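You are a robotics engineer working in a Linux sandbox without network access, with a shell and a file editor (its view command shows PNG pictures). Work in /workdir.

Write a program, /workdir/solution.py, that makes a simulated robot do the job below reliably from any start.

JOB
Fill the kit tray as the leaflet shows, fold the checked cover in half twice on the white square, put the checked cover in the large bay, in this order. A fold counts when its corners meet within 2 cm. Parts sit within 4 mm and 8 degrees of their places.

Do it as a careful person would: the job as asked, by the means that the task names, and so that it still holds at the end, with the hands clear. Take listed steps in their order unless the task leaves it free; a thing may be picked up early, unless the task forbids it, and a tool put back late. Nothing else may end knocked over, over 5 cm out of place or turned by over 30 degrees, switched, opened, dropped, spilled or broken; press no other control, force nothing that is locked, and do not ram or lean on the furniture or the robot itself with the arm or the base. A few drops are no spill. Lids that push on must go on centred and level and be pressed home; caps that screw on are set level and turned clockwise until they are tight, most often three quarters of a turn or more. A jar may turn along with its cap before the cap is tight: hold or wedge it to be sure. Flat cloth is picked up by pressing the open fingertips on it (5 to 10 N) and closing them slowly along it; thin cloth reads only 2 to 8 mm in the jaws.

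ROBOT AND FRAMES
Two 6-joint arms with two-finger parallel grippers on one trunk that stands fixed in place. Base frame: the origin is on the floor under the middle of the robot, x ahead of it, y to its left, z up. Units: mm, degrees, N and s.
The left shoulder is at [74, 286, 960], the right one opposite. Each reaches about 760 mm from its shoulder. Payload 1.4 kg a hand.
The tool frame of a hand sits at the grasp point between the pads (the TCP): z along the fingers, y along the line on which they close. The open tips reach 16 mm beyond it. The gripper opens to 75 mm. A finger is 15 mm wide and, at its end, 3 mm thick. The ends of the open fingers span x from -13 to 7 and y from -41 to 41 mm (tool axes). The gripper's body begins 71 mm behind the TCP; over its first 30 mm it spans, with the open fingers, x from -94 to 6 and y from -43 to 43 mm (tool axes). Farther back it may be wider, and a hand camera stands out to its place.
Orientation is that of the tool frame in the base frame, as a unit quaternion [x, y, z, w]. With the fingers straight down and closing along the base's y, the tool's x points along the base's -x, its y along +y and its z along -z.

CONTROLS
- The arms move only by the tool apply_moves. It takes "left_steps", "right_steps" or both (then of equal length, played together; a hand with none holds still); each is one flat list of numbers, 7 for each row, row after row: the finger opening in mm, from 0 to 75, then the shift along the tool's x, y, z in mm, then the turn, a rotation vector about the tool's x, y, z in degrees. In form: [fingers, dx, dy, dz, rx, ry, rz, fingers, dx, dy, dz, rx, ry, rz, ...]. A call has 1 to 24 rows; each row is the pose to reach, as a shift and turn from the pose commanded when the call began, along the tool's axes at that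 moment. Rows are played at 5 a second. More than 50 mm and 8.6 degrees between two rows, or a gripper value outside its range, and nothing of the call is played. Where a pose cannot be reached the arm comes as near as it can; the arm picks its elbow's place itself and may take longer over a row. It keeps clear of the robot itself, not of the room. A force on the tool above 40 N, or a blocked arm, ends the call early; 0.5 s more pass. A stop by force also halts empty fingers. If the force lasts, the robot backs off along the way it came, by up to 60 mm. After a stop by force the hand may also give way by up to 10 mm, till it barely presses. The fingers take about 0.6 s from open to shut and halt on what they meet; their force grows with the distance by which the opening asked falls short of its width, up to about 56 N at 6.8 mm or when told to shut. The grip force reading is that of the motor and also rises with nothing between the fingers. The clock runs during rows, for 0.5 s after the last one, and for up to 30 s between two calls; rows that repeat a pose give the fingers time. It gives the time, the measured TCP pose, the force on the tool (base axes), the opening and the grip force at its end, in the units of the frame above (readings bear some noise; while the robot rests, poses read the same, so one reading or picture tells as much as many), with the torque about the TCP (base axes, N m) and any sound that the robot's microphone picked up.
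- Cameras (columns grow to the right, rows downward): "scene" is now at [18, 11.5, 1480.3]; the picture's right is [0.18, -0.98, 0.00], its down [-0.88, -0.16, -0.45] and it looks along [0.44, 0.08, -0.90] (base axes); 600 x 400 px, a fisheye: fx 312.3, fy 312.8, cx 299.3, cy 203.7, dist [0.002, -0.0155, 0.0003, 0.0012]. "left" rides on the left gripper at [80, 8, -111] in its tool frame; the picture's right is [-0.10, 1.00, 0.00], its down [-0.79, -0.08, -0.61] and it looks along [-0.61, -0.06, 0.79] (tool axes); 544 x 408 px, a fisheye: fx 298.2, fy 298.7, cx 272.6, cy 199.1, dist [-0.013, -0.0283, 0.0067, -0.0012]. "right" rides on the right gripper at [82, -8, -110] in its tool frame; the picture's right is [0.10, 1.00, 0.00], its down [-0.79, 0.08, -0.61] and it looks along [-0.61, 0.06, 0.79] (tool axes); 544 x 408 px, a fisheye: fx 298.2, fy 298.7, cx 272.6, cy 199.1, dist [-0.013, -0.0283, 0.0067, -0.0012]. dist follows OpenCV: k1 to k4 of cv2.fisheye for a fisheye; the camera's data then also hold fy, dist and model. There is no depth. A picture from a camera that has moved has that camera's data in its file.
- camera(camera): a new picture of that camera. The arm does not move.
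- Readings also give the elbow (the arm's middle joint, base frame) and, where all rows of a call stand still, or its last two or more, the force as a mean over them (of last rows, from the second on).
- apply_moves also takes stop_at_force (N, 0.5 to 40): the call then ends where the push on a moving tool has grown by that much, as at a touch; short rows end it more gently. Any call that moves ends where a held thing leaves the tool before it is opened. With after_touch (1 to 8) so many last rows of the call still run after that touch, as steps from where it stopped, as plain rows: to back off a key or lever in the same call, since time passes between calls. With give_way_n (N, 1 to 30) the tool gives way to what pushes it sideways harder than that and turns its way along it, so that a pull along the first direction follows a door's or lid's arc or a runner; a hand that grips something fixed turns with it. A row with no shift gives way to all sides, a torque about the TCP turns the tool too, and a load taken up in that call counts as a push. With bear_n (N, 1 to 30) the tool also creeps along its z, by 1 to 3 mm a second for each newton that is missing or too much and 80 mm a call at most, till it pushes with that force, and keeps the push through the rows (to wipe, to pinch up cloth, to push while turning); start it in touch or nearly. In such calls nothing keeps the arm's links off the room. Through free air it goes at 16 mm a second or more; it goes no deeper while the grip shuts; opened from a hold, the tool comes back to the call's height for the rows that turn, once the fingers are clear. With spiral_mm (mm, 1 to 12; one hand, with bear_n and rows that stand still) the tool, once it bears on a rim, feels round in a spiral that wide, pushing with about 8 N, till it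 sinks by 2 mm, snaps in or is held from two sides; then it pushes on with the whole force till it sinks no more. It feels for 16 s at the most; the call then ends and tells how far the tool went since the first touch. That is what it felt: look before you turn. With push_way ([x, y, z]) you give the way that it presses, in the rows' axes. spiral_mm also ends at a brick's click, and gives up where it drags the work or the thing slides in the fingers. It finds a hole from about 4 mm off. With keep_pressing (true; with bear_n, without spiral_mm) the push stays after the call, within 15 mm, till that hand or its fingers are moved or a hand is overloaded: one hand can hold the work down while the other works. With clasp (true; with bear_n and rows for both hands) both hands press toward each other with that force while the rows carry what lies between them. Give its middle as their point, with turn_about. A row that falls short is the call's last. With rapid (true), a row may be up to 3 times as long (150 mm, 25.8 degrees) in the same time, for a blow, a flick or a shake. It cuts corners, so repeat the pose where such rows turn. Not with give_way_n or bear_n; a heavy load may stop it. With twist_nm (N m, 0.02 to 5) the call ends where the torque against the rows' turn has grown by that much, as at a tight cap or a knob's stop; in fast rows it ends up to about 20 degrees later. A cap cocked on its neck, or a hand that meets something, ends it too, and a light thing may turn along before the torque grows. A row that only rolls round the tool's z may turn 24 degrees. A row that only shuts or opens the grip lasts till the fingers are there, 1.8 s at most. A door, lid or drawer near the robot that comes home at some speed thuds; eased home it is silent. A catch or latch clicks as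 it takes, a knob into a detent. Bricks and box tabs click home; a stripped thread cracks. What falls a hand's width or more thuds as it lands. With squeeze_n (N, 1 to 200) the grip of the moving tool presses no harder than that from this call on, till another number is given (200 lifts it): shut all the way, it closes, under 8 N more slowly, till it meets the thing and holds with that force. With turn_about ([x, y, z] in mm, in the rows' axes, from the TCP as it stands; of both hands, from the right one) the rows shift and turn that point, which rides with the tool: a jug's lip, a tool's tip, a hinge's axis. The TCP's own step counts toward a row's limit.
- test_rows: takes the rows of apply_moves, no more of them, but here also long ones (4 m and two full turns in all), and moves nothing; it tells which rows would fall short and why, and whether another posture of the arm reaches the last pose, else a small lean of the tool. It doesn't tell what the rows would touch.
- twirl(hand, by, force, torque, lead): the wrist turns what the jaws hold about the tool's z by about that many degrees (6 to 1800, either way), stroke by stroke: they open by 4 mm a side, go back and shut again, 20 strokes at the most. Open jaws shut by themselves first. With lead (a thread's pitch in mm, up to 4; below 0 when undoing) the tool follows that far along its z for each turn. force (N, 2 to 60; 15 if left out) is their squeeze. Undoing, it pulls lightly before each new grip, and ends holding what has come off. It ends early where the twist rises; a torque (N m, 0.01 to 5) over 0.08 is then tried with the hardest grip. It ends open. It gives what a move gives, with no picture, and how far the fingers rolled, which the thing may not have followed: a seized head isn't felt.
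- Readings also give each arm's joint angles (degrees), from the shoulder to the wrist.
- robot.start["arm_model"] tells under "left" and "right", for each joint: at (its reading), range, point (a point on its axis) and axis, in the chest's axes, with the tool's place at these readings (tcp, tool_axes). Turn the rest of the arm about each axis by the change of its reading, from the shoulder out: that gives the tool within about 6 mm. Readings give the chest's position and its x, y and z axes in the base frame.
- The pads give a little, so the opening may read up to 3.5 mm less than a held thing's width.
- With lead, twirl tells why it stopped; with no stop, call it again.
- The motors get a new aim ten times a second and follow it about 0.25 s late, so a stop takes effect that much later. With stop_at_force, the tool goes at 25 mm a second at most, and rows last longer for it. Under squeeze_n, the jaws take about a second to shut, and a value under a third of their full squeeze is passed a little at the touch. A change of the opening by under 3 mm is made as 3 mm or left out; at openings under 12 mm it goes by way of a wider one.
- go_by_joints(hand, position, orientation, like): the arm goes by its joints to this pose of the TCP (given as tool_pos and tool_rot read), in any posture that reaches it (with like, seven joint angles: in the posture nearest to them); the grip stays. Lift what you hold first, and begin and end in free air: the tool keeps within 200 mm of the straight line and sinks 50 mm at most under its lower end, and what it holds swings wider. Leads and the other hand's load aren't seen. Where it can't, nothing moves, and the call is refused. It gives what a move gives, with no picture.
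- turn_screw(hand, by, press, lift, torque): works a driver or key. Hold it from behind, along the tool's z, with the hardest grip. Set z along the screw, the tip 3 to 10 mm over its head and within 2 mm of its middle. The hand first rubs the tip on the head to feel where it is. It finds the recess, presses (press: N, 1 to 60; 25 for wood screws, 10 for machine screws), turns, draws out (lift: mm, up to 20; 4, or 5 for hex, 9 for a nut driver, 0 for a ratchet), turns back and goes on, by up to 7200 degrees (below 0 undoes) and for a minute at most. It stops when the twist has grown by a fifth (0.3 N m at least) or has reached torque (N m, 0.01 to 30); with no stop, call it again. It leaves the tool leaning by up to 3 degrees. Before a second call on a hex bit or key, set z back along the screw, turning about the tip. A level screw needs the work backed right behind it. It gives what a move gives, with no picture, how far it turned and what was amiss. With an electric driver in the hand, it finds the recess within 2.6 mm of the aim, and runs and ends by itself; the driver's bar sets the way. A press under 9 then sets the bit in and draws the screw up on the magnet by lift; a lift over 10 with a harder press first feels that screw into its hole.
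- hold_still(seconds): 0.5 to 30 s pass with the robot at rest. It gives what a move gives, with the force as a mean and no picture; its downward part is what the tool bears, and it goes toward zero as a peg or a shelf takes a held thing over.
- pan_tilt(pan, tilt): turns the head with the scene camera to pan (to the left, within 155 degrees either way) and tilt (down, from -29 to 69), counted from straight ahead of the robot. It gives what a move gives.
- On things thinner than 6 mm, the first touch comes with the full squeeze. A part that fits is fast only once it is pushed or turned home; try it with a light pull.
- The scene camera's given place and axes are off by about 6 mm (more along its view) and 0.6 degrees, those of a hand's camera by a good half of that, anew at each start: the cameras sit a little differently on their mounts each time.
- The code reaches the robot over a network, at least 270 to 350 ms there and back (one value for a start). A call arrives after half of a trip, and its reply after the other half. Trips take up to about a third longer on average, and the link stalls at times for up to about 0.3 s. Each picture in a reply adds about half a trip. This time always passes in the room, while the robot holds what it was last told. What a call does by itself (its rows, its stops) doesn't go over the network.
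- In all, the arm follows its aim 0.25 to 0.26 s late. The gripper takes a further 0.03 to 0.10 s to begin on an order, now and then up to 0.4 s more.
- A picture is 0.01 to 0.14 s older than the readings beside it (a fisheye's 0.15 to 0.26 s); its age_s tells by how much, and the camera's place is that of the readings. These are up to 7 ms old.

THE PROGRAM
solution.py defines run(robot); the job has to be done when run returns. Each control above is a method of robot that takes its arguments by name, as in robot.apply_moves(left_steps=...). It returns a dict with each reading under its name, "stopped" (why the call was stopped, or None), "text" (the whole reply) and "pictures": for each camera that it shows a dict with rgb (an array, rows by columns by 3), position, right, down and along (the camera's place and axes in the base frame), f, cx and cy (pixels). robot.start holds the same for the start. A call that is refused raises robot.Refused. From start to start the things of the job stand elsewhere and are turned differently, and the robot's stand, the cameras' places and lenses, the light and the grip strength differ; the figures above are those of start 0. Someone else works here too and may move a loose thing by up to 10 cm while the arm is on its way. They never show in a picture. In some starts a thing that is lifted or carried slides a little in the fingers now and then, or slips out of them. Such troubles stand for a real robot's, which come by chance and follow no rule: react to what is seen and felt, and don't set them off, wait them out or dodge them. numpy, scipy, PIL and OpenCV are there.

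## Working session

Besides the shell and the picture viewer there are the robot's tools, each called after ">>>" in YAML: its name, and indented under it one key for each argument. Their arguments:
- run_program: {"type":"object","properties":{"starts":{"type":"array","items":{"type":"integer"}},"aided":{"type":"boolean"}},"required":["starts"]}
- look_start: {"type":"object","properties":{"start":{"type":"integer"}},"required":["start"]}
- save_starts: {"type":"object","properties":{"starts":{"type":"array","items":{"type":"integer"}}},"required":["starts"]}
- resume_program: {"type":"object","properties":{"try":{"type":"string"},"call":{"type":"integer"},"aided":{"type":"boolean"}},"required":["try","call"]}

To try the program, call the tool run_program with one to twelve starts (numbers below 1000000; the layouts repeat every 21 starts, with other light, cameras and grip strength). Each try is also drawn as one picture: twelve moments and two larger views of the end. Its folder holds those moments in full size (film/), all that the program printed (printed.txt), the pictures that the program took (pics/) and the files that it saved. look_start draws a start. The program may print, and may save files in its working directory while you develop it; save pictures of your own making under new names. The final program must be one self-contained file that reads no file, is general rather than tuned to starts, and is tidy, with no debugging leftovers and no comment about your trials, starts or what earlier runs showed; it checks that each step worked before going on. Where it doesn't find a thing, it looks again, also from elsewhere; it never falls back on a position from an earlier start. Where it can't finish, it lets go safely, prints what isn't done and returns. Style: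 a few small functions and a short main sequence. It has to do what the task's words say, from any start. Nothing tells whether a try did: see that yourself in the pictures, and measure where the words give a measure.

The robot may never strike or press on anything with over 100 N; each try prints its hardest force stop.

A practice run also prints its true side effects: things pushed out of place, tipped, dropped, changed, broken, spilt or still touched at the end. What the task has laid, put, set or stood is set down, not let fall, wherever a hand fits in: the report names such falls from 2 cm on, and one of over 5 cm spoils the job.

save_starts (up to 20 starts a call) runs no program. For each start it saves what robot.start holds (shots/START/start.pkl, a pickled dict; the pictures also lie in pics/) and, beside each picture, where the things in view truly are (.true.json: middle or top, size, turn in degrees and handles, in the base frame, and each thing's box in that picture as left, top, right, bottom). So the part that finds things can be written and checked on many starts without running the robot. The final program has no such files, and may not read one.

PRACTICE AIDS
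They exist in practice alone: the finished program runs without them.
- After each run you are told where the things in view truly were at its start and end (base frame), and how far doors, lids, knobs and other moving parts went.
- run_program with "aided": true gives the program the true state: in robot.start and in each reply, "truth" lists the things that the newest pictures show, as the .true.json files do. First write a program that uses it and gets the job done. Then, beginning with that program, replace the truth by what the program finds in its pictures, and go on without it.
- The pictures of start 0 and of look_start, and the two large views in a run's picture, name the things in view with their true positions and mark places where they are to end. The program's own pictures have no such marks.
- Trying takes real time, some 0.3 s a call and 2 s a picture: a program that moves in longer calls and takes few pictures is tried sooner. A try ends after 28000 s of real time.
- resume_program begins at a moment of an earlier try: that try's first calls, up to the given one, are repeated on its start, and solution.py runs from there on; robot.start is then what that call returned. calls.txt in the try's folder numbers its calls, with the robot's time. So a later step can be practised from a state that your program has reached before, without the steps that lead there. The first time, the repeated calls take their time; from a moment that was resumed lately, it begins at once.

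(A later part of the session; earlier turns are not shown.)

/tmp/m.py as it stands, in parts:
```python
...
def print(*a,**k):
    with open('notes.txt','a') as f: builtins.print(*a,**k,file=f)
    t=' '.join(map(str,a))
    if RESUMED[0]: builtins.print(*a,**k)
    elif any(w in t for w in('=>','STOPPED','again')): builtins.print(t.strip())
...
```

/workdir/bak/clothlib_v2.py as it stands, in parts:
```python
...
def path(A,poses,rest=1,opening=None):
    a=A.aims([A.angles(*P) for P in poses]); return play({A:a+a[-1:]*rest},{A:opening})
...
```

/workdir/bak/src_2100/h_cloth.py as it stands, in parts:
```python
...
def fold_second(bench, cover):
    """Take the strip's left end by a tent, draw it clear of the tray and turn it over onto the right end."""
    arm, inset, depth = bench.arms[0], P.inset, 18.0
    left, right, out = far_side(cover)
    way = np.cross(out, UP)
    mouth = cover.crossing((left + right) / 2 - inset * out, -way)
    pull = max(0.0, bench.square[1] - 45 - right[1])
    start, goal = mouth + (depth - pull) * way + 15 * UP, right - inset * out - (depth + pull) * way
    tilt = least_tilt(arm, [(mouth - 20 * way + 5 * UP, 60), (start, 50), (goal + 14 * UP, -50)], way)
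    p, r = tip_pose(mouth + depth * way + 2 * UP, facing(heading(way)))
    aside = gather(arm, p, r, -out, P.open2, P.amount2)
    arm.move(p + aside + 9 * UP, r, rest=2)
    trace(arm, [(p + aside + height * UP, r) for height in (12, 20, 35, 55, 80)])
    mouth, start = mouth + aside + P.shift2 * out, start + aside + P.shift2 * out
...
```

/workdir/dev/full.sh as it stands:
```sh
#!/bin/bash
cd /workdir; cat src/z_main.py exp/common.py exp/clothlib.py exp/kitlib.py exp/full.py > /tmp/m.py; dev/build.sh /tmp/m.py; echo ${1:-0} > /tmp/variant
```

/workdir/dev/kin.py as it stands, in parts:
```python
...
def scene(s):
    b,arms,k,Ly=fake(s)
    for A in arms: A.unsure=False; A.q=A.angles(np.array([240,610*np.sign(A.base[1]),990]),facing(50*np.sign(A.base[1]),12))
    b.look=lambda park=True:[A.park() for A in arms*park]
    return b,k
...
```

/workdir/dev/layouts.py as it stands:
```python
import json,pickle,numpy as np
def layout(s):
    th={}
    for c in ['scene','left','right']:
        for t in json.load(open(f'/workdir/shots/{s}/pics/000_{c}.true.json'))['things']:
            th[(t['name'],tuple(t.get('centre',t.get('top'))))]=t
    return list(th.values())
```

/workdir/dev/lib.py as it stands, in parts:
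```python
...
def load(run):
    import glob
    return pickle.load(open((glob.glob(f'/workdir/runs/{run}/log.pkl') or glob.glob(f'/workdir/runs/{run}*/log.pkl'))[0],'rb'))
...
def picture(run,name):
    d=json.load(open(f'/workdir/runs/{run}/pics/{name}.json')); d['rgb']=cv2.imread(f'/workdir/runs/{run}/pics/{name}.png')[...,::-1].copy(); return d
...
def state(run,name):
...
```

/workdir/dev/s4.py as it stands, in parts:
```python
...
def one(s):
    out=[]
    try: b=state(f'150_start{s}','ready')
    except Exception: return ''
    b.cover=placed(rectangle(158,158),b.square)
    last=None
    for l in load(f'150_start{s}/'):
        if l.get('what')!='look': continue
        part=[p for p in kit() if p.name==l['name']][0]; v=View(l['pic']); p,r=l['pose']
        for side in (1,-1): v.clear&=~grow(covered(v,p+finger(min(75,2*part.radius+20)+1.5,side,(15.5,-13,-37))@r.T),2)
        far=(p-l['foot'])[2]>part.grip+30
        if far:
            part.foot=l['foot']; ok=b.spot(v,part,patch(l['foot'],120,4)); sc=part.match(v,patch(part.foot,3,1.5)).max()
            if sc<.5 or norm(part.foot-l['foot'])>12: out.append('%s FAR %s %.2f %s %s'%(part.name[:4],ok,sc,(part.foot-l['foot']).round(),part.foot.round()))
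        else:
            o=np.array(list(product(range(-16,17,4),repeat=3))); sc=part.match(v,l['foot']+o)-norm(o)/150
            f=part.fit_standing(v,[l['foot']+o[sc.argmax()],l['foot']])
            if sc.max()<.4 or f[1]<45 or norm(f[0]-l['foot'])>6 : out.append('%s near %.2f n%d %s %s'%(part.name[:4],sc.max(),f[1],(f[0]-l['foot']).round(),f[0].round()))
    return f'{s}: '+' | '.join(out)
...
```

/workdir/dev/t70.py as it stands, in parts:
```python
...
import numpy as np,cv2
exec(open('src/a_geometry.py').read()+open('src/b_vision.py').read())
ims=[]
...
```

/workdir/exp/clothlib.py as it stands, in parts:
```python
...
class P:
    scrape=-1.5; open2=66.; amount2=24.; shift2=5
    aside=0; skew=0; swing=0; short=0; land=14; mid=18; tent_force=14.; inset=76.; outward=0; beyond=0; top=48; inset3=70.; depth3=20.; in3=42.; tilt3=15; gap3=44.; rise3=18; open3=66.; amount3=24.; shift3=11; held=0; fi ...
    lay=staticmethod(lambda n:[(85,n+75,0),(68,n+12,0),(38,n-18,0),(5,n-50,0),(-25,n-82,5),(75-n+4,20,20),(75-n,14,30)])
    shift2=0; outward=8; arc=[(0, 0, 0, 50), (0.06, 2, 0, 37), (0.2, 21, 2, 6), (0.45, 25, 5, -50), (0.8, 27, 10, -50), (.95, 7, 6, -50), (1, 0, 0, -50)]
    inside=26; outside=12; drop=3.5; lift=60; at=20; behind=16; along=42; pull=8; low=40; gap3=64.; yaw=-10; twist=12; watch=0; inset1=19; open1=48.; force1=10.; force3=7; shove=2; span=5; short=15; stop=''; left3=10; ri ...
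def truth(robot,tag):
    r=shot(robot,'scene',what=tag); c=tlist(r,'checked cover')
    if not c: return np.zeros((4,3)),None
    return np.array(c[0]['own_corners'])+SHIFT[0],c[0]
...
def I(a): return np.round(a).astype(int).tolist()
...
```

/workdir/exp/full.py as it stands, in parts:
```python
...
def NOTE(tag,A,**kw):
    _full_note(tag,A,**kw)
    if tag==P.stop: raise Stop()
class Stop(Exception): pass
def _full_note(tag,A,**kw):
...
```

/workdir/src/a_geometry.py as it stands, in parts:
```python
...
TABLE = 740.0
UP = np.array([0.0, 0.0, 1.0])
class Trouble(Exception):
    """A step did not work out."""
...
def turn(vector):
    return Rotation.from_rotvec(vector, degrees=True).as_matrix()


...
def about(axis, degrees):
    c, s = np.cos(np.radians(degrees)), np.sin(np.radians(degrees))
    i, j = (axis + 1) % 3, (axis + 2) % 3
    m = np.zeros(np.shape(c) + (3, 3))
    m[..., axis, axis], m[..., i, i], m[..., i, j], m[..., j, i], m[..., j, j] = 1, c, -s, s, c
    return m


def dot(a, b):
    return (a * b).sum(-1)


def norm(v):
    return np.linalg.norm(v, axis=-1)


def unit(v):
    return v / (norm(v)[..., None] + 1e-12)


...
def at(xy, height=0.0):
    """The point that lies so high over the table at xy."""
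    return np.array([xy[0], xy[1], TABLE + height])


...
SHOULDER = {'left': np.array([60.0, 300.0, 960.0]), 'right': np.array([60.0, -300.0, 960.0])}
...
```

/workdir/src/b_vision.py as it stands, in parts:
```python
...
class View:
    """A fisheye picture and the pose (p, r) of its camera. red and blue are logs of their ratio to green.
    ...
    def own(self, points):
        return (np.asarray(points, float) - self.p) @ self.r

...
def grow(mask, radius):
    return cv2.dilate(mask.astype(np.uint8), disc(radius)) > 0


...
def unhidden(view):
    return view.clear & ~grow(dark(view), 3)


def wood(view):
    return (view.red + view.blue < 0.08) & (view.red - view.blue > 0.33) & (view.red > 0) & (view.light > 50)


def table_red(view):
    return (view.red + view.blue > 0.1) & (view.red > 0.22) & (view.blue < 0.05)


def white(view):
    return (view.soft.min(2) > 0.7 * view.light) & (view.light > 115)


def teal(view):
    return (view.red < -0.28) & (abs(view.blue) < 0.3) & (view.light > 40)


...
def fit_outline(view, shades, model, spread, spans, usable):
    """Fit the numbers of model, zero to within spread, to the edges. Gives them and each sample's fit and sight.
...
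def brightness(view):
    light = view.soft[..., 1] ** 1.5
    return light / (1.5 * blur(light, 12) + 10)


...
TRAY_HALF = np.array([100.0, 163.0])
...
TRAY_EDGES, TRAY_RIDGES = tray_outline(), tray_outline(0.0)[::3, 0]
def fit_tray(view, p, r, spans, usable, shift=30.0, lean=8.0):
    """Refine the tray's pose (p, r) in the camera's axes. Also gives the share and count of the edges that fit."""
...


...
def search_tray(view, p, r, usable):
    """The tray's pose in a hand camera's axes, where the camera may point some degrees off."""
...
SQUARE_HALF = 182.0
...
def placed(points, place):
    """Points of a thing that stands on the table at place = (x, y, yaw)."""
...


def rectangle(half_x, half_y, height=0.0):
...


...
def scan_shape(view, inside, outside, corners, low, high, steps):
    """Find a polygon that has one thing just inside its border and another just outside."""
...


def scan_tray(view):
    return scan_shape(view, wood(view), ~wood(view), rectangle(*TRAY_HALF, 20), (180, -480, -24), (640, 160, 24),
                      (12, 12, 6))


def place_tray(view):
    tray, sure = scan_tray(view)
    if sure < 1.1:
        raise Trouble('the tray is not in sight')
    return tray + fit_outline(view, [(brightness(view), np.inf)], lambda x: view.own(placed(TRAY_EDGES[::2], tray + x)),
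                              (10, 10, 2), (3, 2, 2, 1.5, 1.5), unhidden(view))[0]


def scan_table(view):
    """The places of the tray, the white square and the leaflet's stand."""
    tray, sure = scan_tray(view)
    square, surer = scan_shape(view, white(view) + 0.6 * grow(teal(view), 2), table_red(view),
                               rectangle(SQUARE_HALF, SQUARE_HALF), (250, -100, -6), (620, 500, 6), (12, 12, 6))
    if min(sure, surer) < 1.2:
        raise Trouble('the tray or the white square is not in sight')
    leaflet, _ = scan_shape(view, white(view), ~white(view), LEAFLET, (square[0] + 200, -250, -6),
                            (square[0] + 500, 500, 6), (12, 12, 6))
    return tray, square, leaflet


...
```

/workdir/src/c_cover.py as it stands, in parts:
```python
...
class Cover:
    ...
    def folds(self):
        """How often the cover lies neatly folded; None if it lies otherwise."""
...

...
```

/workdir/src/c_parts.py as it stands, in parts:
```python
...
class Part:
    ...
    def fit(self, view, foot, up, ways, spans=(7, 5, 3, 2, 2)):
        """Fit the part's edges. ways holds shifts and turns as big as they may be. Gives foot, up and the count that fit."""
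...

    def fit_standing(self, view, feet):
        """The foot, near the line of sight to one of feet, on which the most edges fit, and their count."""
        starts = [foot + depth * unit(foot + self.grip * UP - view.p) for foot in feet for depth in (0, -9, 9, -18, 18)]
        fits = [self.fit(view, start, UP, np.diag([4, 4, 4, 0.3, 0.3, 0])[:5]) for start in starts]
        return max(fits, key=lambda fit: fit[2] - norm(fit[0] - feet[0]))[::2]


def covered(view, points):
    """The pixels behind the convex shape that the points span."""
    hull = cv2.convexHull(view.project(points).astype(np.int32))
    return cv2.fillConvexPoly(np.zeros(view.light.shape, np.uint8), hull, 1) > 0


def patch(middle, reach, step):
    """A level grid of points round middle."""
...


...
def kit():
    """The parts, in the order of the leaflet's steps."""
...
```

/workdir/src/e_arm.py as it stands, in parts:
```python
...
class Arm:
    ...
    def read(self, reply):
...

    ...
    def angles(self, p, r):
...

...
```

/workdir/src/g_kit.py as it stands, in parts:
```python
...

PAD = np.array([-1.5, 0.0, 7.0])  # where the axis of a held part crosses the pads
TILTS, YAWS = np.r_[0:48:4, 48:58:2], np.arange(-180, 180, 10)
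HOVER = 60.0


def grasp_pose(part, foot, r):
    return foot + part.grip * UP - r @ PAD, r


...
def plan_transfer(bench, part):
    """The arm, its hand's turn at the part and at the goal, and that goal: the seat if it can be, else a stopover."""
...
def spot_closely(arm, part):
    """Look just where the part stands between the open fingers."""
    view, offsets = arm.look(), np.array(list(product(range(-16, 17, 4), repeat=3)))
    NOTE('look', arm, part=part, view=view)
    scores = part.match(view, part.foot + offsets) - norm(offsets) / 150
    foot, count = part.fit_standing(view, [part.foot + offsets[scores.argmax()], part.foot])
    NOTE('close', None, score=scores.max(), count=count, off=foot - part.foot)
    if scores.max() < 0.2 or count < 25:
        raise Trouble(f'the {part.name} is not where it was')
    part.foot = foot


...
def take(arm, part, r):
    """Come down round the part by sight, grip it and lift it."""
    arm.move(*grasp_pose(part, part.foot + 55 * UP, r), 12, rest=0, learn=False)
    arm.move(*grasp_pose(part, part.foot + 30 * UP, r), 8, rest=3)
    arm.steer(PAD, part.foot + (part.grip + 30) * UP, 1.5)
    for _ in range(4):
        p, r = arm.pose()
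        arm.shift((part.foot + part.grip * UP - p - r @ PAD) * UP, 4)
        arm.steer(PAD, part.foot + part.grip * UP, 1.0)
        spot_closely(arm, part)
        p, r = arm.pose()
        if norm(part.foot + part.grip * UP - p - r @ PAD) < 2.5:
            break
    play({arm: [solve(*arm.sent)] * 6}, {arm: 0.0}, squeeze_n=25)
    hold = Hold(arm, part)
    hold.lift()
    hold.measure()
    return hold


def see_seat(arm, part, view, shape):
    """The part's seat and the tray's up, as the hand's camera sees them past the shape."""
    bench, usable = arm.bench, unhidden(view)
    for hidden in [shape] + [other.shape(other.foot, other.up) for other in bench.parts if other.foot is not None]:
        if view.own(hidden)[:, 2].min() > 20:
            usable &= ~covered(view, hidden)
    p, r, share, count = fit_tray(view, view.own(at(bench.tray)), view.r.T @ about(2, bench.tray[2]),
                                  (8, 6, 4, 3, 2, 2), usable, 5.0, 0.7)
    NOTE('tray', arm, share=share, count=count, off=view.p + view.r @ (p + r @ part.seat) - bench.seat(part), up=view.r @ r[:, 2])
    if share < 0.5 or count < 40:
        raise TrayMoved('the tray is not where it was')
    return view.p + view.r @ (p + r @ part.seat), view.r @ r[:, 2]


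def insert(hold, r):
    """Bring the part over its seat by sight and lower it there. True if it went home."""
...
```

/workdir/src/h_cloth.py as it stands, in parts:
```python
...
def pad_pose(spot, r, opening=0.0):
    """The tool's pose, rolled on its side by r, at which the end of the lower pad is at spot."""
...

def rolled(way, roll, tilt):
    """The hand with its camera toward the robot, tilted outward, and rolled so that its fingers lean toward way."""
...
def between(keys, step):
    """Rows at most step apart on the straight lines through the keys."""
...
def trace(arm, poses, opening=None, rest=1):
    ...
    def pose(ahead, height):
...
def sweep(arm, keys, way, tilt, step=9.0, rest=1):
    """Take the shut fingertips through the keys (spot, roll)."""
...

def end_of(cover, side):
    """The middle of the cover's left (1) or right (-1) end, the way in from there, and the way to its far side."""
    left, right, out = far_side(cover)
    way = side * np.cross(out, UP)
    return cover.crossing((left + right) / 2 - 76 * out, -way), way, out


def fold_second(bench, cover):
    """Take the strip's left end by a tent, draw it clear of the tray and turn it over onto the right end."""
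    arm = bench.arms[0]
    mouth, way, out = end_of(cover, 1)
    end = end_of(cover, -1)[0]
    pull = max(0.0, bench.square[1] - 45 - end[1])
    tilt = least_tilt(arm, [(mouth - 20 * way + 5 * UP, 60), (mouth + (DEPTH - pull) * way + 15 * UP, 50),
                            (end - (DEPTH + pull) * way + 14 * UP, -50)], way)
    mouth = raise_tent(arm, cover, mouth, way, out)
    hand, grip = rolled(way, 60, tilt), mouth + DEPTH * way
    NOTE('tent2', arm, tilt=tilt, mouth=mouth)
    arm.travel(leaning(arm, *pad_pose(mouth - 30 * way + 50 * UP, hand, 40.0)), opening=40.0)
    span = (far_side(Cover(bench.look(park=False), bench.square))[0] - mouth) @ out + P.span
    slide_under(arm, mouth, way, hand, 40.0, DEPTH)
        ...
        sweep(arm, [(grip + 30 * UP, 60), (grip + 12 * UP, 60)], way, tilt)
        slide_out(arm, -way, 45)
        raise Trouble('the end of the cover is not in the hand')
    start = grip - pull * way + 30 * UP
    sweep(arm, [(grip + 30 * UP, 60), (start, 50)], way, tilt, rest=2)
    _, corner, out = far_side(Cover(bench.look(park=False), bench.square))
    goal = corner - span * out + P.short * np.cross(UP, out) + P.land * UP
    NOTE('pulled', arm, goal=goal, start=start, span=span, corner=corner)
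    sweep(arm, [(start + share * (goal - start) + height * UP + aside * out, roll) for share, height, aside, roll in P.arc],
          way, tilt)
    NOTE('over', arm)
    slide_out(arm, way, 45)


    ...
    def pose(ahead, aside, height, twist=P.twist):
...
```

```bash
cd /workdir; python3 - <<'E'
p='src/c_parts.py'; s=open(p).read()
a=s.index("    def fit_standing"); b=s.index("def covered")
s=s[:a]+'''    def fit_standing(self, view, feet, depths=(0,)):
        """The foot, near one of feet or so much farther from the camera, on which the most edges fit, and their count."""
        starts = [foot + depth * unit(foot + self.grip * UP - view.p) for foot in feet for depth in depths]
        fits = [self.fit(view, start, UP, np.diag([4, 4, 2, 0.3, 0.3, 0])[:5]) for start in starts]
        return max(fits, key=lambda fit: fit[2] - norm(fit[0] - feet[0]))[::2]


'''+s[b:]
open(p,'w').write(s)
p='src/g_kit.py'; s=open(p).read()
s=s.replace("part.fit_standing(view, [part.foot + offsets[scores.argmax()], part.foot])","part.fit_standing(view, [part.foot, part.foot + offsets[scores.argmax()]], (0, -9, 9))")
s=s.replace('''    p, r, share, count = fit_tray(view, view.own(at(bench.tray)), view.r.T @ about(2, bench.tray[2]),
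                                  (8, 6, 4, 3, 2, 2), usable, 5.0, 0.7)
''','''    expected = view.own(at(bench.tray)), view.r.T @ about(2, bench.tray[2])
    p, r, share, count = fit_tray(view, *expected, (8, 6, 4, 3, 2, 2), usable, 5.0, 0.7)
    if share < 0.7:
        p, r, share, count = max((p, r, share, count), search_tray(view, *expected, usable), key=lambda fit: fit[3])
''')
open(p,'w').write(s)
p='dev/s4.py'; s=open(p).read()
s=s.replace("[l['foot']+o[sc.argmax()],l['foot']])","[l['foot'],l['foot']+o[sc.argmax()]],(0,-9,9))")
open(p,'w').write(s)
E
python3 dev/s4.py | cut -c1-600; cat > dev/s6.py <<'E'
import sys; sys.path.insert(0,'dev')
from lib import *
for s in (11,):
    b=state(f'150_start{s}','ready'); print(b.tray,b.head_error)
    for l in load(f'150_start{s}/'):
        if 'trayfit' in l: print(l['name'][:4],l['tray'].round(1),'%.2f'%l['trayfit']['share'],l['trayfit']['off'].round(1),l['n'])
E
python3 dev/s6.py | awk '{k=$1 $2 $3 $4; if(k!=p)print; p=k}'; ls runs/150_start11/pics | grep scene | tr '\n' ' '; python3 -c "
import sys; sys.path.insert(0,'dev')
from lib import *
import collections
for s in (0,1,2,4,5,6,8,9,10,18,20):
    x=[l['trayfit']['share'] for l in load(f'150_start{s}/') if 'trayfit' in l]; print(s,np.percentile(x,[0,10,50]).round(2),end=' ')
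"
```

```text
0: need FAR False 0.19 [0. 0. 0.] [ 397. -140.  745.] | need FAR False 0.20 [0. 0. 0.] [ 397. -140.  745.] | need FAR False 0.20 [0. 0. 0.] [ 397. -140.  745.] | need FAR False 0.20 [0. 0. 0.] [ 397. -140.  745.]
1: 
2: 
4: pinc FAR True 0.48 [-0. -3. -2.] [674. -37. 738.] | pinc FAR True 0.46 [-0. -3. -2.] [674. -38. 738.] | pinc FAR True 0.47 [-0. -3. -2.] [674. -37. 738.] | pinc FAR True 0.45 [-0. -3. -2.] [674. -37. 738.] | pinc near 0.56 n87 [ 3.  7. -1.] [678. -29. 737.]
5: pinc FAR True 0.39 [-13.  -3.  -0.] [ 753. -238.  740.] | pinc FAR True 0.46 [15.  8. -2.] [ 762. -233.  738.] | pinc near 0.52 n111 [19.  2. -7.] [ 775. -232.  734.] | pinc FAR True 0.46 [-9. -3. -2.] [ 757. -238.  738.] | pinc FAR True 0.42 [ 6.  6. -0.] [ 756. -233.  741.] | pinc near 0.71 n102 [23.  2. -8.] [ 780. -232.  732.] | pinc FAR True 0.45 [-9. -3. -1.] [ 756. -238.  739.] | pinc FAR True 0.49 [15.  9. -3.] [ 762. -233.  738.] | pinc near 0.64 n95 [19.  2. -8.] [ 774. -232.  733.] | pinc FAR True 0.44 [-12.  -3.  -1.] [ 754. -238.  739.] | pinc FAR True 0.44 [15.  8. -0.] [ 759.
6: pinc FAR True 0.47 [-11.   0.   1.] [ 692. -376.  741.] | pinc near 0.84 n102 [ 6.  0. -3.] [ 701. -377.  737.] | pinc FAR True 0.49 [-3. -4. -2.] [ 699. -379.  738.] | pinc near 0.82 n99 [ 6.  2. -3.] [ 701. -377.  737.] | pinc near 0.81 n93 [ 5.  1. -3.] [ 700. -376.  737.]
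8: brai FAR True 0.70 [23.  2. -0.] [ 451. -340.  740.]
9: butt near 0.82 n60 [ 5. -4.  0.] [641.  39. 738.] | butt near 0.85 n66 [ 9. -8. -1.] [639.  40. 738.]
10: butt near 0.53 n66 [ 8.  3. -3.] [ 732. -152.  735.] | butt near 0.49 n66 [ 8.  3. -3.] [ 733. -151.  736.] | butt near 0.55 n79 [10.  4. -3.] [ 735. -151.  735.] | butt near 0.55 n51 [ 6.  5. -4.] [ 730. -150.  734.]
11: need FAR True 0.41 [ 6. -6. -0.] [230. -23. 745.] | need near 0.31 n5 [-1.  0. -0.] [228. -23. 745.] | need near 0.33 n3 [-0.  0.  0.] [227. -18. 745.] | need near 0.33 n3 [1. 1. 0.] [228. -17. 745.] | need near 0.00 n11 [1. 0. 0.] [225. -16. 745.] | need near 0.00 n0 [0. 0. 0.] [224. -16. 745.] | need near 0.00 n9 [0. 1. 0.] [226. -16. 745.] | need near 0.00 n10 [3. 0. 1.] [228. -16. 746.]
18: 
20: 
[ 277.   -113.19   -0.12] [ 0.86  0.14 -1.07  0.07 -0.13  0.05]
pink [ 277.3 -112.9    0.1] 1.00 [-1.1 -0.8 -1. ] 69
teal [ 277.4 -113.     0.1] 0.86 [-2.  -1.1 -1.1] 114
need [ 288.7 -113.4   -0.2] 0.26 [-2.2 -0.7 -0.3] 166
need [ 288.1 -113.4   -0.4] 0.25 [-1.6 -0.6 -0.6] 192
need [ 289.2 -113.4   -0.4] 0.26 [-2.4 -0.3 -0.5] 222
need [ 289.3 -113.2   -0.2] 0.25 [-2.6 -0.4 -0.4] 249
need [ 291.  -113.3   -0.4] 0.25 [-5.1 -0.3 -0.5] 278
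need [ 288.4 -113.4   -0.3] 0.25 [-2.6 -0.3 -0.4] 308
need [ 289.7 -113.1   -0. ] 0.24 [-2.6 -0.6 -0.6] 336
need [ 289.4 -113.2   -0.3] 0.26 [-2.7 -0.8 -0.4] 356
000_scene.json 000_scene.png 009_scene.json 009_scene.png 040_scene.json 040_scene.png 068_scene.json 068_scene.png 069_scene.json 069_scene.png 070_scene.json 070_scene.png 072_scene.json 072_scene.png 116_scene.json 116_scene.png 180_scene.json 180_scene.png 208_scene.json 208_scene.png 236_scene.json 236_scene.png 268_scene.json 268_scene.png 297_scene.json 297_scene.png 327_scene.json 327_scene.png 358_scene.json 358_scene.png 387_scene.json 387_scene.png 408_scene.json 408_scene.png 431_scene.json 431_scene.png 449_scene.json 449_scene.png 459_scene.json 459_scene.png 472_scene.json 472_scene.png 483_scene.json 483_scene.png 0 [0.79 0.8  0.88] 1 [0.79 0.89 0.92] 2 [0.8  0.84 0.88] 4 [0.82 0.83 0.9 ] 5 [0.86 0.89 0.91] 6 [0.79 0.81 0.9 ] 8 [0.78 0.87 0.92] 9 [0.83 0.87 0.93] 10 [0.81 0.82 0.92] 18 [0.89 0.91 0.95] 20 [0.74 0.78 0.85] 
```

```bash
cd /workdir; python3 - <<'E'
p='src/b_vision.py'; s=open(p).read()
a=s.index("def place_tray"); b=s.index("def scan_table")
s=s[:a]+'''def place_tray(view):
    """The tray's place: found by its colour, then set where the most of its edges fit."""
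    tray, sure = scan_tray(view)
    if sure < 1.1:
        raise Trouble('the tray is not in sight')
    shades, usable = [(brightness(view), np.inf)], unhidden(view)

    def fit(start):
        x, good, _ = fit_outline(view, shades, lambda x: view.own(placed(TRAY_EDGES[::2], start + x)), (10, 10, 2),
                                 (3, 2, 2, 1.5, 1.5), usable)
        return start + x, good.sum()
    return max(map(fit, patch(tray, 7, 7)), key=lambda fit: fit[1])[0]


'''+s[b:]
s=s.replace('''    tray, sure = scan_tray(view)
    square, surer = scan_shape(view, white(view) + 0.6 * grow(teal(view), 2), table_red(view),
                               rectangle(SQUARE_HALF, SQUARE_HALF), (250, -100, -6), (620, 500, 6), (12, 12, 6))
    if min(sure, surer) < 1.2:
        raise Trouble('the tray or the white square is not in sight')
''','''    square, sure = scan_shape(view, white(view) + 0.6 * grow(teal(view), 2), table_red(view),
                              rectangle(SQUARE_HALF, SQUARE_HALF), (250, -100, -6), (620, 500, 6), (12, 12, 6))
    if sure < 1.2:
        raise Trouble('the white square is not in sight')
''').replace("    return tray, square, leaflet","    return place_tray(view), square, leaflet")
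a=s.index("def scan_tray"); b=s.index("def place_tray")
s=s[:a]+s[b:]
s=s.replace("    tray, sure = scan_tray(view)\n","""    tray, sure = scan_shape(view, wood(view), ~wood(view), rectangle(*TRAY_HALF, 20), (180, -480, -24), (640, 160, 24),
                            (12, 12, 6))
""")
open(p,'w').write(s)
E
cat > dev/s7.py <<'E'
import sys,os; sys.path.insert(0,'dev')
from lib import *
for s in (11,0,9):
    b=state(f'150_start{s}','ready'); o=[]
    for f in sorted(glob.glob(f'runs/150_start{s}/pics/*scene.png'))[2::2]:
        v=View(picture(f'150_start{s}',os.path.basename(f)[:-4])); v.p,v.r=v.p+b.head_error[:3],turn(b.head_error[3:])@v.r
        t=time.time()
        try: o.append((place_tray(v)-b.tray).round(1).tolist())
        except Trouble: o.append(None)
    print(s,o,time.time()-t)
E
python3 dev/s7.py
```

```text
11 [[-0.0, 0.0, 0.1], [0.0, 0.1, 0.1], [0.9, 0.1, 0.0], [-0.2, -0.2, -0.3], [-0.0, -0.0, -0.3], [-0.3, -0.2, -0.3], [-0.3, 0.0, -0.2], [-0.4, -0.2, -0.3], [0.6, 0.2, -0.1], [0.5, 0.2, -0.3]] 0.16272640228271484
0 [[-0.1, 0.0, -0.0], [-0.0, 0.0, -0.0], [-0.0, 0.0, 0.0], [0.1, -0.0, 0.0], [0.2, 0.1, 0.0], [0.2, 0.1, 0.1]] 0.28622984886169434
9 [[0.0, -0.2, -0.0], [0.1, -0.1, -0.0], [0.0, -0.1, -0.0], [-0.1, -0.1, 0.2], [-0.1, -0.3, 0.0], [-0.2, -0.4, -0.1], [-0.2, -0.1, 0.0], [-1.0, -0.2, 0.3], [-0.3, -0.1, 0.0], [-0.3, -0.1, 0.0], [-0.3, -0.1, 0.2], [-0.3, -0.1, -0.0], [-0.3, -0.2, 0.0], [-0.4, -0.1, 0.1]] 0.29857969284057617
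```

```bash
cd /workdir; python3 - <<'E'
p='src/g_kit.py'; s=open(p).read()
s=s.replace('''PAD = np.array([-1.5, 0.0, 7.0])  # where the axis of a held part crosses the pads
TILTS, YAWS = np.r_[0:48:4, 48:58:2], np.arange(-180, 180, 10)
HOVER = 60.0


def grasp_pose(part, foot, r):
    return foot + part.grip * UP - r @ PAD, r
''','''TILTS, YAWS = np.r_[0:48:4, 48:60:2], np.arange(-180, 180, 10)
HOVER = 60.0


def pad(r):
    """Where the axis of a held part crosses the tool: a hand that leans far out takes it with the very tips."""
    stretch = np.clip((np.degrees(np.arccos(np.minimum(-r[..., 2, 2], 1))) - 49) / 7, 0, 1)
    return np.array([-1.5, 0.0, 7.0]) + 9 * stretch[..., None] * UP


def grasp_pose(part, foot, r):
    return foot + part.grip * UP - dot(r, pad(r)[..., None, :]), r
''')
s=s.replace('''    """Come down round the part by sight, grip it and lift it."""
''','''    """Come down round the part by sight, grip it and lift it."""
    point = pad(r)
''').replace("PAD","point")
open(p,'w').write(s)
E
cat > dev/s8.py <<'E'
import sys,os; sys.path.insert(0,'dev')
from lib import *
from layouts import layout
for s in range(21):
    o=[]
    for t in layout(s):
        if 'centre' in t and any(t['name'].split()[-1]==p.name.split()[-1] for p in kit()):
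            d=min(norm((np.array(t['centre'])-S)[:2]) for S in SHOULDER.values())
            if d>620: o.append((t['name'][:6],round(d),t['centre'][:2]))
    if o: print(s,o)
b=state('150_start18','pincushion'); part=b.parts[4]; f0=part.foot.copy(); print(f0,[norm((f0-A.base)[:2]) for A in b.arms])
for d in (-40,-20,-10,0,5,10,15):
    part.foot=f0+d*unit((f0-b.arms[1].base)*[1,1,0]); t=time.time()
    try:
        A,r0,r1,stop=plan_transfer(b,part); print(d,A.side,np.degrees(np.arccos(-r0[2,2])).round(),stop,A.angles(*grasp_pose(part,part.foot,r0)).round(),'%.1fs'%(time.time()-t))
    except Trouble as e: print(d,e,time.time()-t)
E
python3 dev/s8.py
```

```text
0 [('button', 647, [705.0, -253.0])]
4 [('thread', 669, [686.0, 64.0]), ('pincus', 674, [674.0, -22.0])]
5 [('pincus', 707, [765.0, -247.0])]
6 [('pincus', 641, [697.0, -375.0])]
9 [('thread', 645, [698.0, -395.0]), ('button', 628, [634.0, 46.0])]
10 [('button', 685, [729.0, -153.0])]
11 [('pincus', 631, [660.0, -106.0])]
18 [('pincus', 696, [735.0, -129.0])]Traceback (most recent call last):
  File "/workdir/dev/s8.py", line 6, in <module>
    for t in layout(s):
             ~~~~~~^^^
  File "/workdir/dev/layouts.py", line 5, in layout
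    for t in json.load(open(f'/workdir/shots/{s}/pics/000_{c}.true.json'))['things']:
                       ~~~~^^^^^^^^^^^^^^^^^^^^^^^^^^^^^^^^^^^^^^^^^^^^^^
FileNotFoundError: [Errno 2] No such file or directory: '/workdir/shots/20/pics/000_scene.true.json'
```

```bash
cd /workdir; sed -i 's/for s in range(21):/for s in []:/' dev/s8.py; python3 dev/s8.py; grep -n "ready\|saved\|state" runs/150_start18/notes.txt | head
```

```text
[ 729.15 -133.93  740.  ] [np.float64(797.5344477120655), np.float64(689.4503302723696)]
-40 right 48.0 None [15. 79. 37. 21. -5. -0.] 0.2s
2: [ready@57]Traceback (most recent call last):
  File "/workdir/dev/s8.py", line 15, in <module>
    A,r0,r1,stop=plan_transfer(b,part); print(d,A.side,np.degrees(np.arccos(-r0[2,2])).round(),stop,A.angles(*grasp_pose(part,part.foot,r0)).round(),'%.1fs'%(time.time()-t))
                 ~~~~~~~~~~~~~^^^^^^^^
  File "/workdir/src/g_kit.py", line 61, in plan_transfer
    for foot in stopovers(bench, part)[:40]:
                ~~~~~~~~~^^^^^^^^^^^^^
  File "/workdir/src/g_kit.py", line 34, in stopovers
    bare = sample(table_red(bench.view).astype(np.float32), bench.view.project(feet[:, None] + ring(40, 0, range(0, 360, 30))))
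                            ^^^^^^^^^^
AttributeError: 'Bench' object has no attribute 'view'
```

```bash
cd /workdir; python3 - <<'E'
p='dev/s8.py'; s=open(p).read()
s=s.replace("for d in (-40","f=sorted(glob.glob('runs/150_start18/pics/*scene.png'))[-1]; v=View(picture('150_start18',os.path.basename(f)[:-4])); v.p,v.r=v.p+b.head_error[:3],turn(b.head_error[3:])@v.r; b.view=v; print(b.arms[1].errors[6:9])\nfor d in (-40")
open(p,'w').write(s)
E
python3 dev/s8.py
```

```text
[ 729.15 -133.93  740.  ] [np.float64(797.5344477120655), np.float64(689.4503302723696)]
[-29.65  -8.84   2.87]
-40 right 48.0 None [15. 79. 37. 21. -5. -0.] 0.1s
-20 right 54.0 [ 469.74 -378.75  740.  ] [15. 78. 42. 11. -5.  0.] 0.2s
-10 right 54.0 [ 479.45 -336.34  740.  ] [15. 83. 30. 17. -5.  0.] 0.1s
0 right 56.0 [ 469.15 -393.93  740.  ] [15. 85. 27. 16. -6.  0.] 0.1s
5 the pincushion is out of reach 0.0174558162689209
10 the pincushion is out of reach 0.01481175422668457
15 the pincushion is out of reach 0.014660120010375977
```

```bash
cd /workdir; python3 - <<'E'
import sys,os; sys.path.insert(0,'dev')
from lib import *
for s in (0,1,2,4,5,6,8,9,10,11,18,20):
    b=state(f'150_start{s}','ready'); 
    try: st=pickle.load(open(f'shots/{s}/start.pkl','rb')); c=st['chest position']; sc=np.array(st['pictures']['scene']['position'])
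    except Exception: c=sc=None
    print(s,b.arms[0].errors[6:9].round(),b.arms[1].errors[6:9].round(),b.tray.round(),b.head_error[:3].round(),c,sc)
E
ls shots
```

```text
0 [9. 5. 1.] [26.  8. -1.] [ 384. -219.   -0.] [ 4.  1. -7.] [-0.1, 0.1, 960.1] [  18.    11.5 1480.3]
1 [-3. 13.  2.] [27.  9. -2.] [ 385. -166.   -0.] [ 1. -0.  4.] [-0.1, -0.0, 960.0] [  31.3   25.  1498.2]
2 [-7. -3.  1.] [ 8. -1.  2.] [326. -78.   0.] [ 2.  1. -1.] [0.1, 0.1, 959.9] [   4.3   28.9 1474.7]
4 [ 6. -7.  1.] [-14.   1.  -0.] [424. -84.  -1.] [ 1.  0. -2.] [0.2, -0.0, 960.1] [  33.9  -10.7 1497.5]
5 [-3.  6. -1.] [22.  7.  1.] [ 375. -214.    0.] [-1.  2.  2.] [0.1, 0.2, 960.1] [  34.3   11.8 1498.1]
6 [12.  1. -2.] [-6.  2.  2.] [ 380. -175.   -0.] [ 3.  0. -6.] [-0.0, -0.0, 960.1] [  35.   -10.9 1499.1]
8 [ 2. -2.  2.] [9. 4. 2.] [ 330. -119.    1.] [3. 1. 0.] [0.1, 0.0, 959.9] [  39.3    1.8 1504.6]
9 [-25.  -8.   3.] [-1. -3.  4.] [ 377. -231.    0.] [  6.   0. -11.] [0.1, -0.1, 960.1] [  12.    -1.2 1474.7]
10 [-6. -1.  1.] [-8. -4.  4.] [ 328. -126.    0.] [ 0.  1. -3.] [0.0, 0.0, 959.7] [  25.7  -10.  1487.4]
11 [10. 17.  1.] [-8. 15.  0.] [ 277. -113.   -0.] [ 1.  0. -1.] [0.0, 0.1, 959.8] [  29.7   27.4 1497.2]
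18 [-6. -6.  0.] [-30.  -9.   3.] [ 318. -179.   -0.] [0. 0. 1.] [0.2, -0.1, 959.9] [  30.6  -21.2 1495.9]
20 [ -3. -14.   1.] [ -1. -12.  -0.] [ 329. -184.    1.] [ 3. -1. -6.] None None
0
1
10
11
12
13
14
15
16
17
18
19
2
3
4
5
6
7
8
9
```

```bash
cd /workdir; for s in 1 2 8 9 20; do echo "== $s"; sed -n '/filled@/,$p' runs/150_start$s/notes.txt; done; cat dev/show.py
```

```text
== 1
 [filled@383]
cover 0 [306, 313] 0.91 [29, 6] cost 0.9 offset [[-3, 0], [2, 0]] pressed1 [47.7, 48.1] off [-3, -1] level 0.0 0.5 tilt [0, 16] yaw [-268, -267] shut1 [2.2, 1.9] off [0, -2] 
cover 1 [149, 307] 0.90 [-78, 25] [[3, 4], [-5, 3]]  [strip@416]shut2 1.9 bare 0.00 0.03 span 72 corner err [[5, 1], [1, 3]] over k-tip [[64, -10, -8], [56, -12, -9], [69, -19, -11]] 
cover 2 [155, 158] 0.89 [-84, 16] [[-4, 3], [2, 11], [-5, 7]] max 11 top 28 open 0.29 
 [folded@450]
pinch off 4.1 w 5.5 [[-5, 2], [6, 9], [1, 8]] max 13 w 3.3 peek3 [[-4, 3], [4, 7], [1, 8]] max 10 bare 0.00 0.06 gap 21 gap 16 held3 [[-3, 3], [2, 6], [1, 7]] max 8 shut3 4.1 hang3 [[-3, -3], [4, 14], [2, 5]] max 19 laid3 [[-5, -2], [3, 4], [2, 5]] max 13 
=> [[-2, 5], [6, 10], [3, 10]] max 12 top 33 open 0.25 in bay [[75, 73, 2], [-75, 59, 19], [-73, -62, 19], [65, -79, 2]]
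calls 489
== 2
 [filled@347]
cover 0 [305, 309] 0.91 [-25, 26] cost 2.1 offset [[0, 0], [4, -1]] pressed1 [48.0, 48.2] off [-3, -1] level -0.1 0.3 tilt [0, 19] yaw [81, 81] shut1 [2.6, 2.4] off [0, -3] 
cover 1 [147, 304] 0.88 [-17, 25] [[6, 3], [-6, 1]]  [strip@379]shut2 3.1 bare 0.00 0.05 span 76 corner err [[3, 2], [-2, 4]] over k-tip [[69, 20, 33], [21, 38, -9], [76, -20, -10]] 
cover 2 [151, 157] 0.86 [-19, 31] [[-5, 2], [3, -4], [-55, 58]] max 85 top 28 open 0.27 
 [folded@412]
pinch off 2.7 w 5.3 [[-6, 2], [4, -6], [-58, 55]] max 87 w 2.6 peek3 [[-6, 2], [-6, -7], [-63, 55]] max 84 bare 0.00 0.06 gap 22 gap 16 held3 [[-7, 1], [1, -8], [-67, 50]] max 91 shut3 4.3 hang3 [[-5, 3], [-1, -5], [-48, 51]] max 85 laid3 [[-25, -14], [3, -5], [-63, 49]] max 90 
=> [[-15, -11], [3, -4], [-61, 59]] max 90 top 41 open 0.26 in bay [[71, 59, 2], [-75, 56, 16], [-72, -86, 2], [71, -79, 2]]
calls 451
== 8
 [filled@324]
cover 0 [306, 311] 0.91 [27, -3] cost 1.9 offset [[-1, 0], [1, 0]] pressed1 [48.0, 48.0] off [-8, -6] level -0.0 0.3 tilt [0, 24] yaw [-258, -258] shut1 [2.6, 2.9] off [-4, -6] 
cover 1 [145, 307] 0.89 [-27, 20] [[3, 8], [2, 8]]  [strip@357]shut2 1.9 bare 0.00 -0.02 span 72 corner err [[-5, -2], [-5, 3]] over k-tip [[74, -14, -8], [74, -18, -10], [75, -27, -12]] 
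cover 2 [152, 158] 0.88 [-38, 19] [[-1, 6], [1, 13], [0, 9]] max 14 top 41 open 0.27 
 [folded@392]
pinch off 3.6 w 3.8 [[-4, 5], [8, 13], [1, 9]] max 15 w 3.8 peek3 [[-3, 5], [7, 11], [-1, 9]] max 13 bare 0.14 -0.00 gap 17 gap 16 held3 [[-8, -1], [13, 15], [-2, 9]] max 27 shut3 3.2 hang3 [[3, -47], [17, 12], [3, 13]] max 198 laid3 [[40, 157], [18, 12], [-1, 6]] max 162 
STOPPED the cover does not lie in the bay
calls 432
== 9
 [filled@332]
cover 0 [305, 314] 0.91 [-9, 26] cost 0.4 offset [[-1, 0], [4, 0]] pressed1 [48.1, 48.1] off [-4, -1] level -0.1 0.5 tilt [0, 4] yaw [-265, -265] shut1 [2.3, 2.0] off [-1, -2] 
cover 1 [149, 305] 0.89 [-67, 21] [[4, 4], [-3, 3]]  [strip@369]shut2 2.5 bare 0.00 0.01 span 72 corner err [[1, 0], [-2, 2]] over k-tip [[65, 16, 35], [77, -26, 1], [71, -22, -14]] 
cover 2 [153, 156] 0.91 [-63, 26] [[-3, 3], [8, -4], [8, -5]] max 14 top 27 open 0.27 
 [folded@404]
pinch off 6.9 w 4.7 [[-3, 2], [10, -4], [8, -5]] max 15 w 4.0 peek3 [[-3, 2], [3, -6], [1, -8]] max 11 bare 0.00 -0.00 gap 20 gap 16 held3 [[-4, 2], [2, -5], [-1, -7]] max 11 shut3 4.0 hang3 [[-28, -17], [5, 4], [2, 3]] max 42 laid3 [[-3, 2], [6, 1], [1, -3]] max 13 
=> [[-3, 2], [7, 2], [1, -4]] max 10 top 25 open 0.27 in bay [[75, 76, 13], [-74, 61, 11], [-62, -85, 6], [90, -66, 4]]
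calls 442
== 20
 [filled@333]
cover 0 [305, 313] 0.91 [38, 2] cost 0.8 offset [[2, 0], [2, 0]] pressed1 [48.3, 47.9] off [-5, -3] level -0.0 0.1 tilt [0, 8] yaw [88, 88] shut1 [2.3, 2.3] off [0, 9] 
cover 1 [142, 310] 0.90 [-23, 20] [[4, 14], [19, 12]]  [strip@368]shut2 2.7 bare 0.00 0.04 span 70 corner err [[-4, -9], [15, 3]] over k-tip [[65, 13, 35], [74, -15, -5], [58, -19, -14]] 
cover 2 [152, 153] 0.90 [-26, 25] [[17, 14], [22, -2], [18, 4]] max 22 top 24 open 0.27 
 [folded@400]
pinch off 0.9 w 4.6 [[16, 16], [25, 2], [20, 7]] max 25 w 4.2 peek3 [[16, 16], [21, 1], [16, 6]] max 23 bare 0.00 0.05 gap 22 gap 17 held3 [[12, 12], [18, 0], [13, 4]] max 23 shut3 3.8 hang3 [[-19, -23], [20, -5], [14, -3]] max 54 laid3 [[9, 1], [24, 0], [16, 3]] max 25 
=> [[13, 13], [27, 9], [19, 11]] max 28 top 27 open 0.27 in bay [[68, 68, 12], [-76, 56, 11], [-66, -86, 15], [84, -79, 1]]
calls 439
import sys; sys.path.insert(0,'/workdir/dev')
from lib import *
run=sys.argv[1]; want=sys.argv[2].split(',') if len(sys.argv)>2 else None; cols=int(sys.argv[3]) if len(sys.argv)>3 else 4
ims=[]
for rn in run.split(','):
  for l in load(rn):
    if 'pic' not in l: continue
    name=l['side'][0]+':'+str(l.get('what'))
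    if want and not any(name==w or (w.endswith('*') and name.startswith(w[:-1])) for w in want): continue
    rgb=l['pic']['rgb']
    if l['side']=='scene':
        v=View(l['pic']); c=[t for t in l['truth'] if t['name']=='checked cover'] if l.get('truth') else []
        u=v.project(np.array(c[0]['centre'] if c else [400,200,740.])).astype(int)
        im=cv2.copyMakeBorder(rgb,200,200,200,200,0)[u[1]+140:u[1]+260,u[0]+120:u[0]+280,::-1]
    else: im=rgb[::-1,::-1,::-1][48:,32:512]
    im=cv2.resize(np.ascontiguousarray(im),(400,300),interpolation=cv2.INTER_CUBIC); cv2.putText(im,name,(3,14),0,.5,(0,255,255),1); ims.append(im)
sheet(ims,cols)
```

```bash
cd /workdir; python3 - <<'E'
p='src/h_cloth.py'; s=open(p).read()
s=s.replace('''def end_of(cover, side):
    """The middle of the cover's left (1) or right (-1) end, the way in from there, and the way to its far side."""''','''def end_of(cover, side, inset):
    """A point on the cover's left (1) or right (-1) end, inset from its far side, the way in and the way to that side."""''')
s=s.replace("(left + right) / 2 - 76 * out","(left + right) / 2 - inset * out")
s=s.replace("end_of(cover, 1)","end_of(cover, 1, P.inset2)").replace("end = end_of(cover, -1)[0]","end = end_of(cover, -1, P.inset2)[0]").replace("= end_of(cover, -1)\n","= end_of(cover, -1, 76)\n")
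s=s.replace('''    sweep(arm, [(start + share * (goal - start) + height * UP + aside * out, roll) for share, height, aside, roll in P.arc],
          way, tilt)
''','''    keys = [(start + share * (goal - start) + height * UP + aside * out, roll) for share, height, aside, roll in P.arc]
    if NOTE('arc', arm, keys=keys, way=way, tilt=tilt): keys = keys[-1:] * 2
    sweep(arm, keys, way, tilt)
''')
open(p,'w').write(s)
p='exp/clothlib.py'; s=open(p).read()
s=s.replace("    inside=26;","    inset2=76; inside=26;")
open(p,'w').write(s)
p='exp/full.py'; s=open(p).read()
s=s.replace('''    _full_note(tag,A,**kw)
    if tag==P.stop: raise Stop()
''','''    if tag=='arc':
        if P.watch:
            rows=between([(*spot,roll*2) for spot,roll in kw['keys']],9.)
            for part in np.array_split(np.array(rows),P.watch):
                trace(A,[pad_pose(row[:3],rolled(kw['way'],row[3]/2,kw['tilt'])) for row in part],rest=0)
                k,c=truth(A.robot,'arc'); tip=A.pose()[0]+15.5*A.pose()[1][:,2]
                print('\\n  tip',I(tip-at(kw['keys'][-1][0])),'roll',I(part[-1][3]/2),'k0,k3',I((k-tip*[1,1,0]-TABLE*UP)[[0,3]]),end='')
        return P.watch
    _full_note(tag,A,**kw)
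    if tag==P.stop or tag=='cover' and P.stop=='two' and kw['cover'].folds()==2: raise Stop()
''')
open(p,'w').write(s)
E
cat > /tmp/resume <<'E'
[('150_start2','strip',3,dict(watch=8,stop='two')),('150_start2','strip',3,dict(watch=8,stop='two',inset2=56))]
E
dev/full.sh; grep -n "def load_state" -A14 exp/common.py
```

```text
2022 solution.py
42:def load_state(robot,run,name):
43-    S=pickle.load(open(f'/workdir/runs/{run}/state_{name}.pkl','rb'))
44-    bench=Bench(robot); bench.__dict__.update(S['bench']); bench.parts=kit()
45-    for p,v in zip(bench.parts,S.get('parts',[])): p.foot,p.up,p.lettering=v
46-    for p,v in zip(bench.parts,S.get('seated',[])): p.seated=v
47-    for d in S['arms']:
48-        A=Arm.__new__(Arm); A.unsure=True; A.__dict__.update(d); A.robot,A.bench=robot,bench; A.read(robot.start); bench.arms.append(A)
49-    if 'T' in S['extra']: SHIFT[0]=(bench.tray-S['extra']['T'])*[1,1,0]
50-    return bench,S['extra']
```

>>> resume_program:
  try: "150_start2"
  call: 379
  aided: true

```text
start 2: the program ran to its end; ended at 906 s after 53 calls; force stops 0; side effects: none; picture: runs/151_start2/film.png
truly, at the start (base frame, mm): thread spool middle [500.0, -15.0, 768.0], turned 65.0 degrees; thread spool middle [560.0, -70.0, 768.0], turned -77.0 degrees; braid reel middle [584.0, 31.0, 760.0], turned 19.0 degrees; needle tube middle [577.0, 160.0, 769.0], turned 54.0 degrees; button tin middle [470.0, 76.0, 760.0], turned 22.0 degrees; pincushion middle [583.0, -137.0, 763.0], turned 15.0 degrees; checked cover middle [362.0, 318.0, 741.0], its own corners [[232.0, 498.0, 741.0], [184.0, 200.0, 742.0], [483.0, 145.0, 741.0], [531.0, 444.0, 741.0]], 100% lying open; white square top [385.0, 290.0, 740.0], turned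 -90.0 degrees; large bay top [325.0, -140.0, 745.0], turned -90.0 degrees; leaflet middle [738.0, 162.0, 873.0], turned -89.0 degrees; kit tray middle [325.0, -75.0, 758.0], turned -90.0 degrees
truly, at the end (base frame, mm): thread spool middle [390.0, -9.0, 773.0], turned 84.0 degrees; thread spool middle [389.0, 52.0, 773.0], turned -51.0 degrees; braid reel middle [325.0, 53.0, 765.0], turned -11.0 degrees; needle tube middle [325.0, -8.0, 774.0], turned 14.0 degrees; button tin middle [262.0, 54.0, 765.0], turned -91.0 degrees; pincushion middle [262.0, -10.0, 767.0], turned 125.0 degrees; checked cover middle [347.0, 319.0, 746.0], its own corners [[422.0, 253.0, 745.0], [417.0, 251.0, 741.0], [422.0, 249.0, 742.0], [424.0, 254.0, 743.0]], 26% lying open; white square top [385.0, 290.0, 740.0], turned -90.0 degrees; large bay top [325.0, -140.0, 745.0], turned -90.0 degrees
{'watch': 8, 'stop': 'two'}

cover 1 [147, 304] 0.88 [-17, 25] [[6, 3], [-6, 1]]  [strip@4]shut2 9.1 bare 0.00 0.05 span 72 corner err [[2, 2], [-3, 4]] 
  tip [-6, 221, 37] roll 30 k0,k3 [[68, 40, 42], [70, 39, 40]]
  tip [-4, 196, 48] roll 9 k0,k3 [[72, 34, 60], [76, 30, 61]]
  tip [-3, 171, 47] roll -13 k0,k3 [[79, -1, 52], [74, -14, 41]]
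  tip [1, 148, 46] roll -35 k0,k3 [[70, -15, 29], [62, -21, 19]]
  tip [4, 115, 44] roll -50 k0,k3 [[55, -18, 13], [50, -21, 4]]
  tip [7, 73, 42] roll -50 k0,k3 [[63, -25, 25], [61, -28, 14]]
  tip [5, 33, 32] roll -50 k0,k3 [[65, -24, 15], [69, -26, 10]]
  tip [-1, -1, 11] roll -50 k0,k3 [[72, -17, 6], [75, -18, 4]]over k-tip [[72, -17, -6], [75, -18, -8], [74, -23, -10]] 
cover 2 [153, 156] 0.88 [-31, 31] [[-5, 2], [0, 4], [2, 5]] max 8 top 32 open 0.26
```

>>> resume_program:
  try: "150_start2"
  call: 379
  aided: true

```text
start 2: the program ran to its end; ended at 955 s after 79 calls; force stops 0; side effects: none; picture: runs/152_start2/film.png
truly, at the start (base frame, mm): thread spool middle [500.0, -15.0, 768.0], turned 65.0 degrees; thread spool middle [560.0, -70.0, 768.0], turned -77.0 degrees; braid reel middle [584.0, 31.0, 760.0], turned 19.0 degrees; needle tube middle [577.0, 160.0, 769.0], turned 54.0 degrees; button tin middle [470.0, 76.0, 760.0], turned 22.0 degrees; pincushion middle [583.0, -137.0, 763.0], turned 15.0 degrees; checked cover middle [362.0, 318.0, 741.0], its own corners [[232.0, 498.0, 741.0], [184.0, 200.0, 742.0], [483.0, 145.0, 741.0], [531.0, 444.0, 741.0]], 100% lying open; white square top [385.0, 290.0, 740.0], turned -90.0 degrees; large bay top [325.0, -140.0, 745.0], turned -90.0 degrees; leaflet middle [738.0, 162.0, 873.0], turned -89.0 degrees; kit tray middle [325.0, -75.0, 758.0], turned -90.0 degrees
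truly, at the end (base frame, mm): thread spool middle [390.0, -9.0, 773.0], turned 84.0 degrees; thread spool middle [389.0, 52.0, 773.0], turned -51.0 degrees; braid reel middle [325.0, 53.0, 765.0], turned -11.0 degrees; needle tube middle [325.0, -8.0, 774.0], turned 14.0 degrees; button tin middle [262.0, 54.0, 765.0], turned -91.0 degrees; pincushion middle [262.0, -10.0, 767.0], turned 125.0 degrees; checked cover middle [357.0, 312.0, 746.0], its own corners [[434.0, 244.0, 746.0], [427.0, 247.0, 741.0], [433.0, 246.0, 742.0], [434.0, 242.0, 744.0]], 26% lying open; white square top [385.0, 290.0, 740.0], turned -90.0 degrees; large bay top [325.0, -140.0, 745.0], turned -90.0 degrees
{'watch': 8, 'stop': 'two', 'inset2': 56}

cover 1 [147, 304] 0.88 [-17, 25] [[6, 3], [-6, 1]]  [strip@4]shut2 1.9 bare 0.83 -0.43 Looking again: the end of the cover is not in the hand.

cover 1 [146, 303] 0.88 [-21, 26] [[6, 1], [-5, 1]]  [strip@32]shut2 2.9 bare 0.00 0.05 span 57 corner err [[2, 3], [-4, 3]] 
  tip [-17, 228, 35] roll 30 k0,k3 [[48, 38, 38], [50, 37, 38]]
  tip [-15, 201, 46] roll 9 k0,k3 [[56, 29, 60], [58, 27, 64]]
  tip [-12, 176, 46] roll -13 k0,k3 [[62, 10, 61], [63, 6, 65]]
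  tip [-10, 151, 43] roll -35 k0,k3 [[61, -2, 53], [62, -7, 54]]
  tip [-2, 119, 44] roll -50 k0,k3 [[57, -10, 45], [56, -19, 36]]
  tip [4, 75, 42] roll -50 k0,k3 [[56, -12, 42], [51, -24, 29]]
  tip [5, 34, 33] roll -50 k0,k3 [[57, -12, 33], [56, -20, 25]]
  tip [0, -1, 12] roll -50 k0,k3 [[56, -15, 12], [58, -19, 8]]over k-tip [[57, -14, 0], [59, -18, -4], [60, -14, -11]] 
cover 2 [151, 158] 0.86 [-21, 25] [[-6, 1], [1, -2], [1, -4]] max 9 top 30 open 0.26
```

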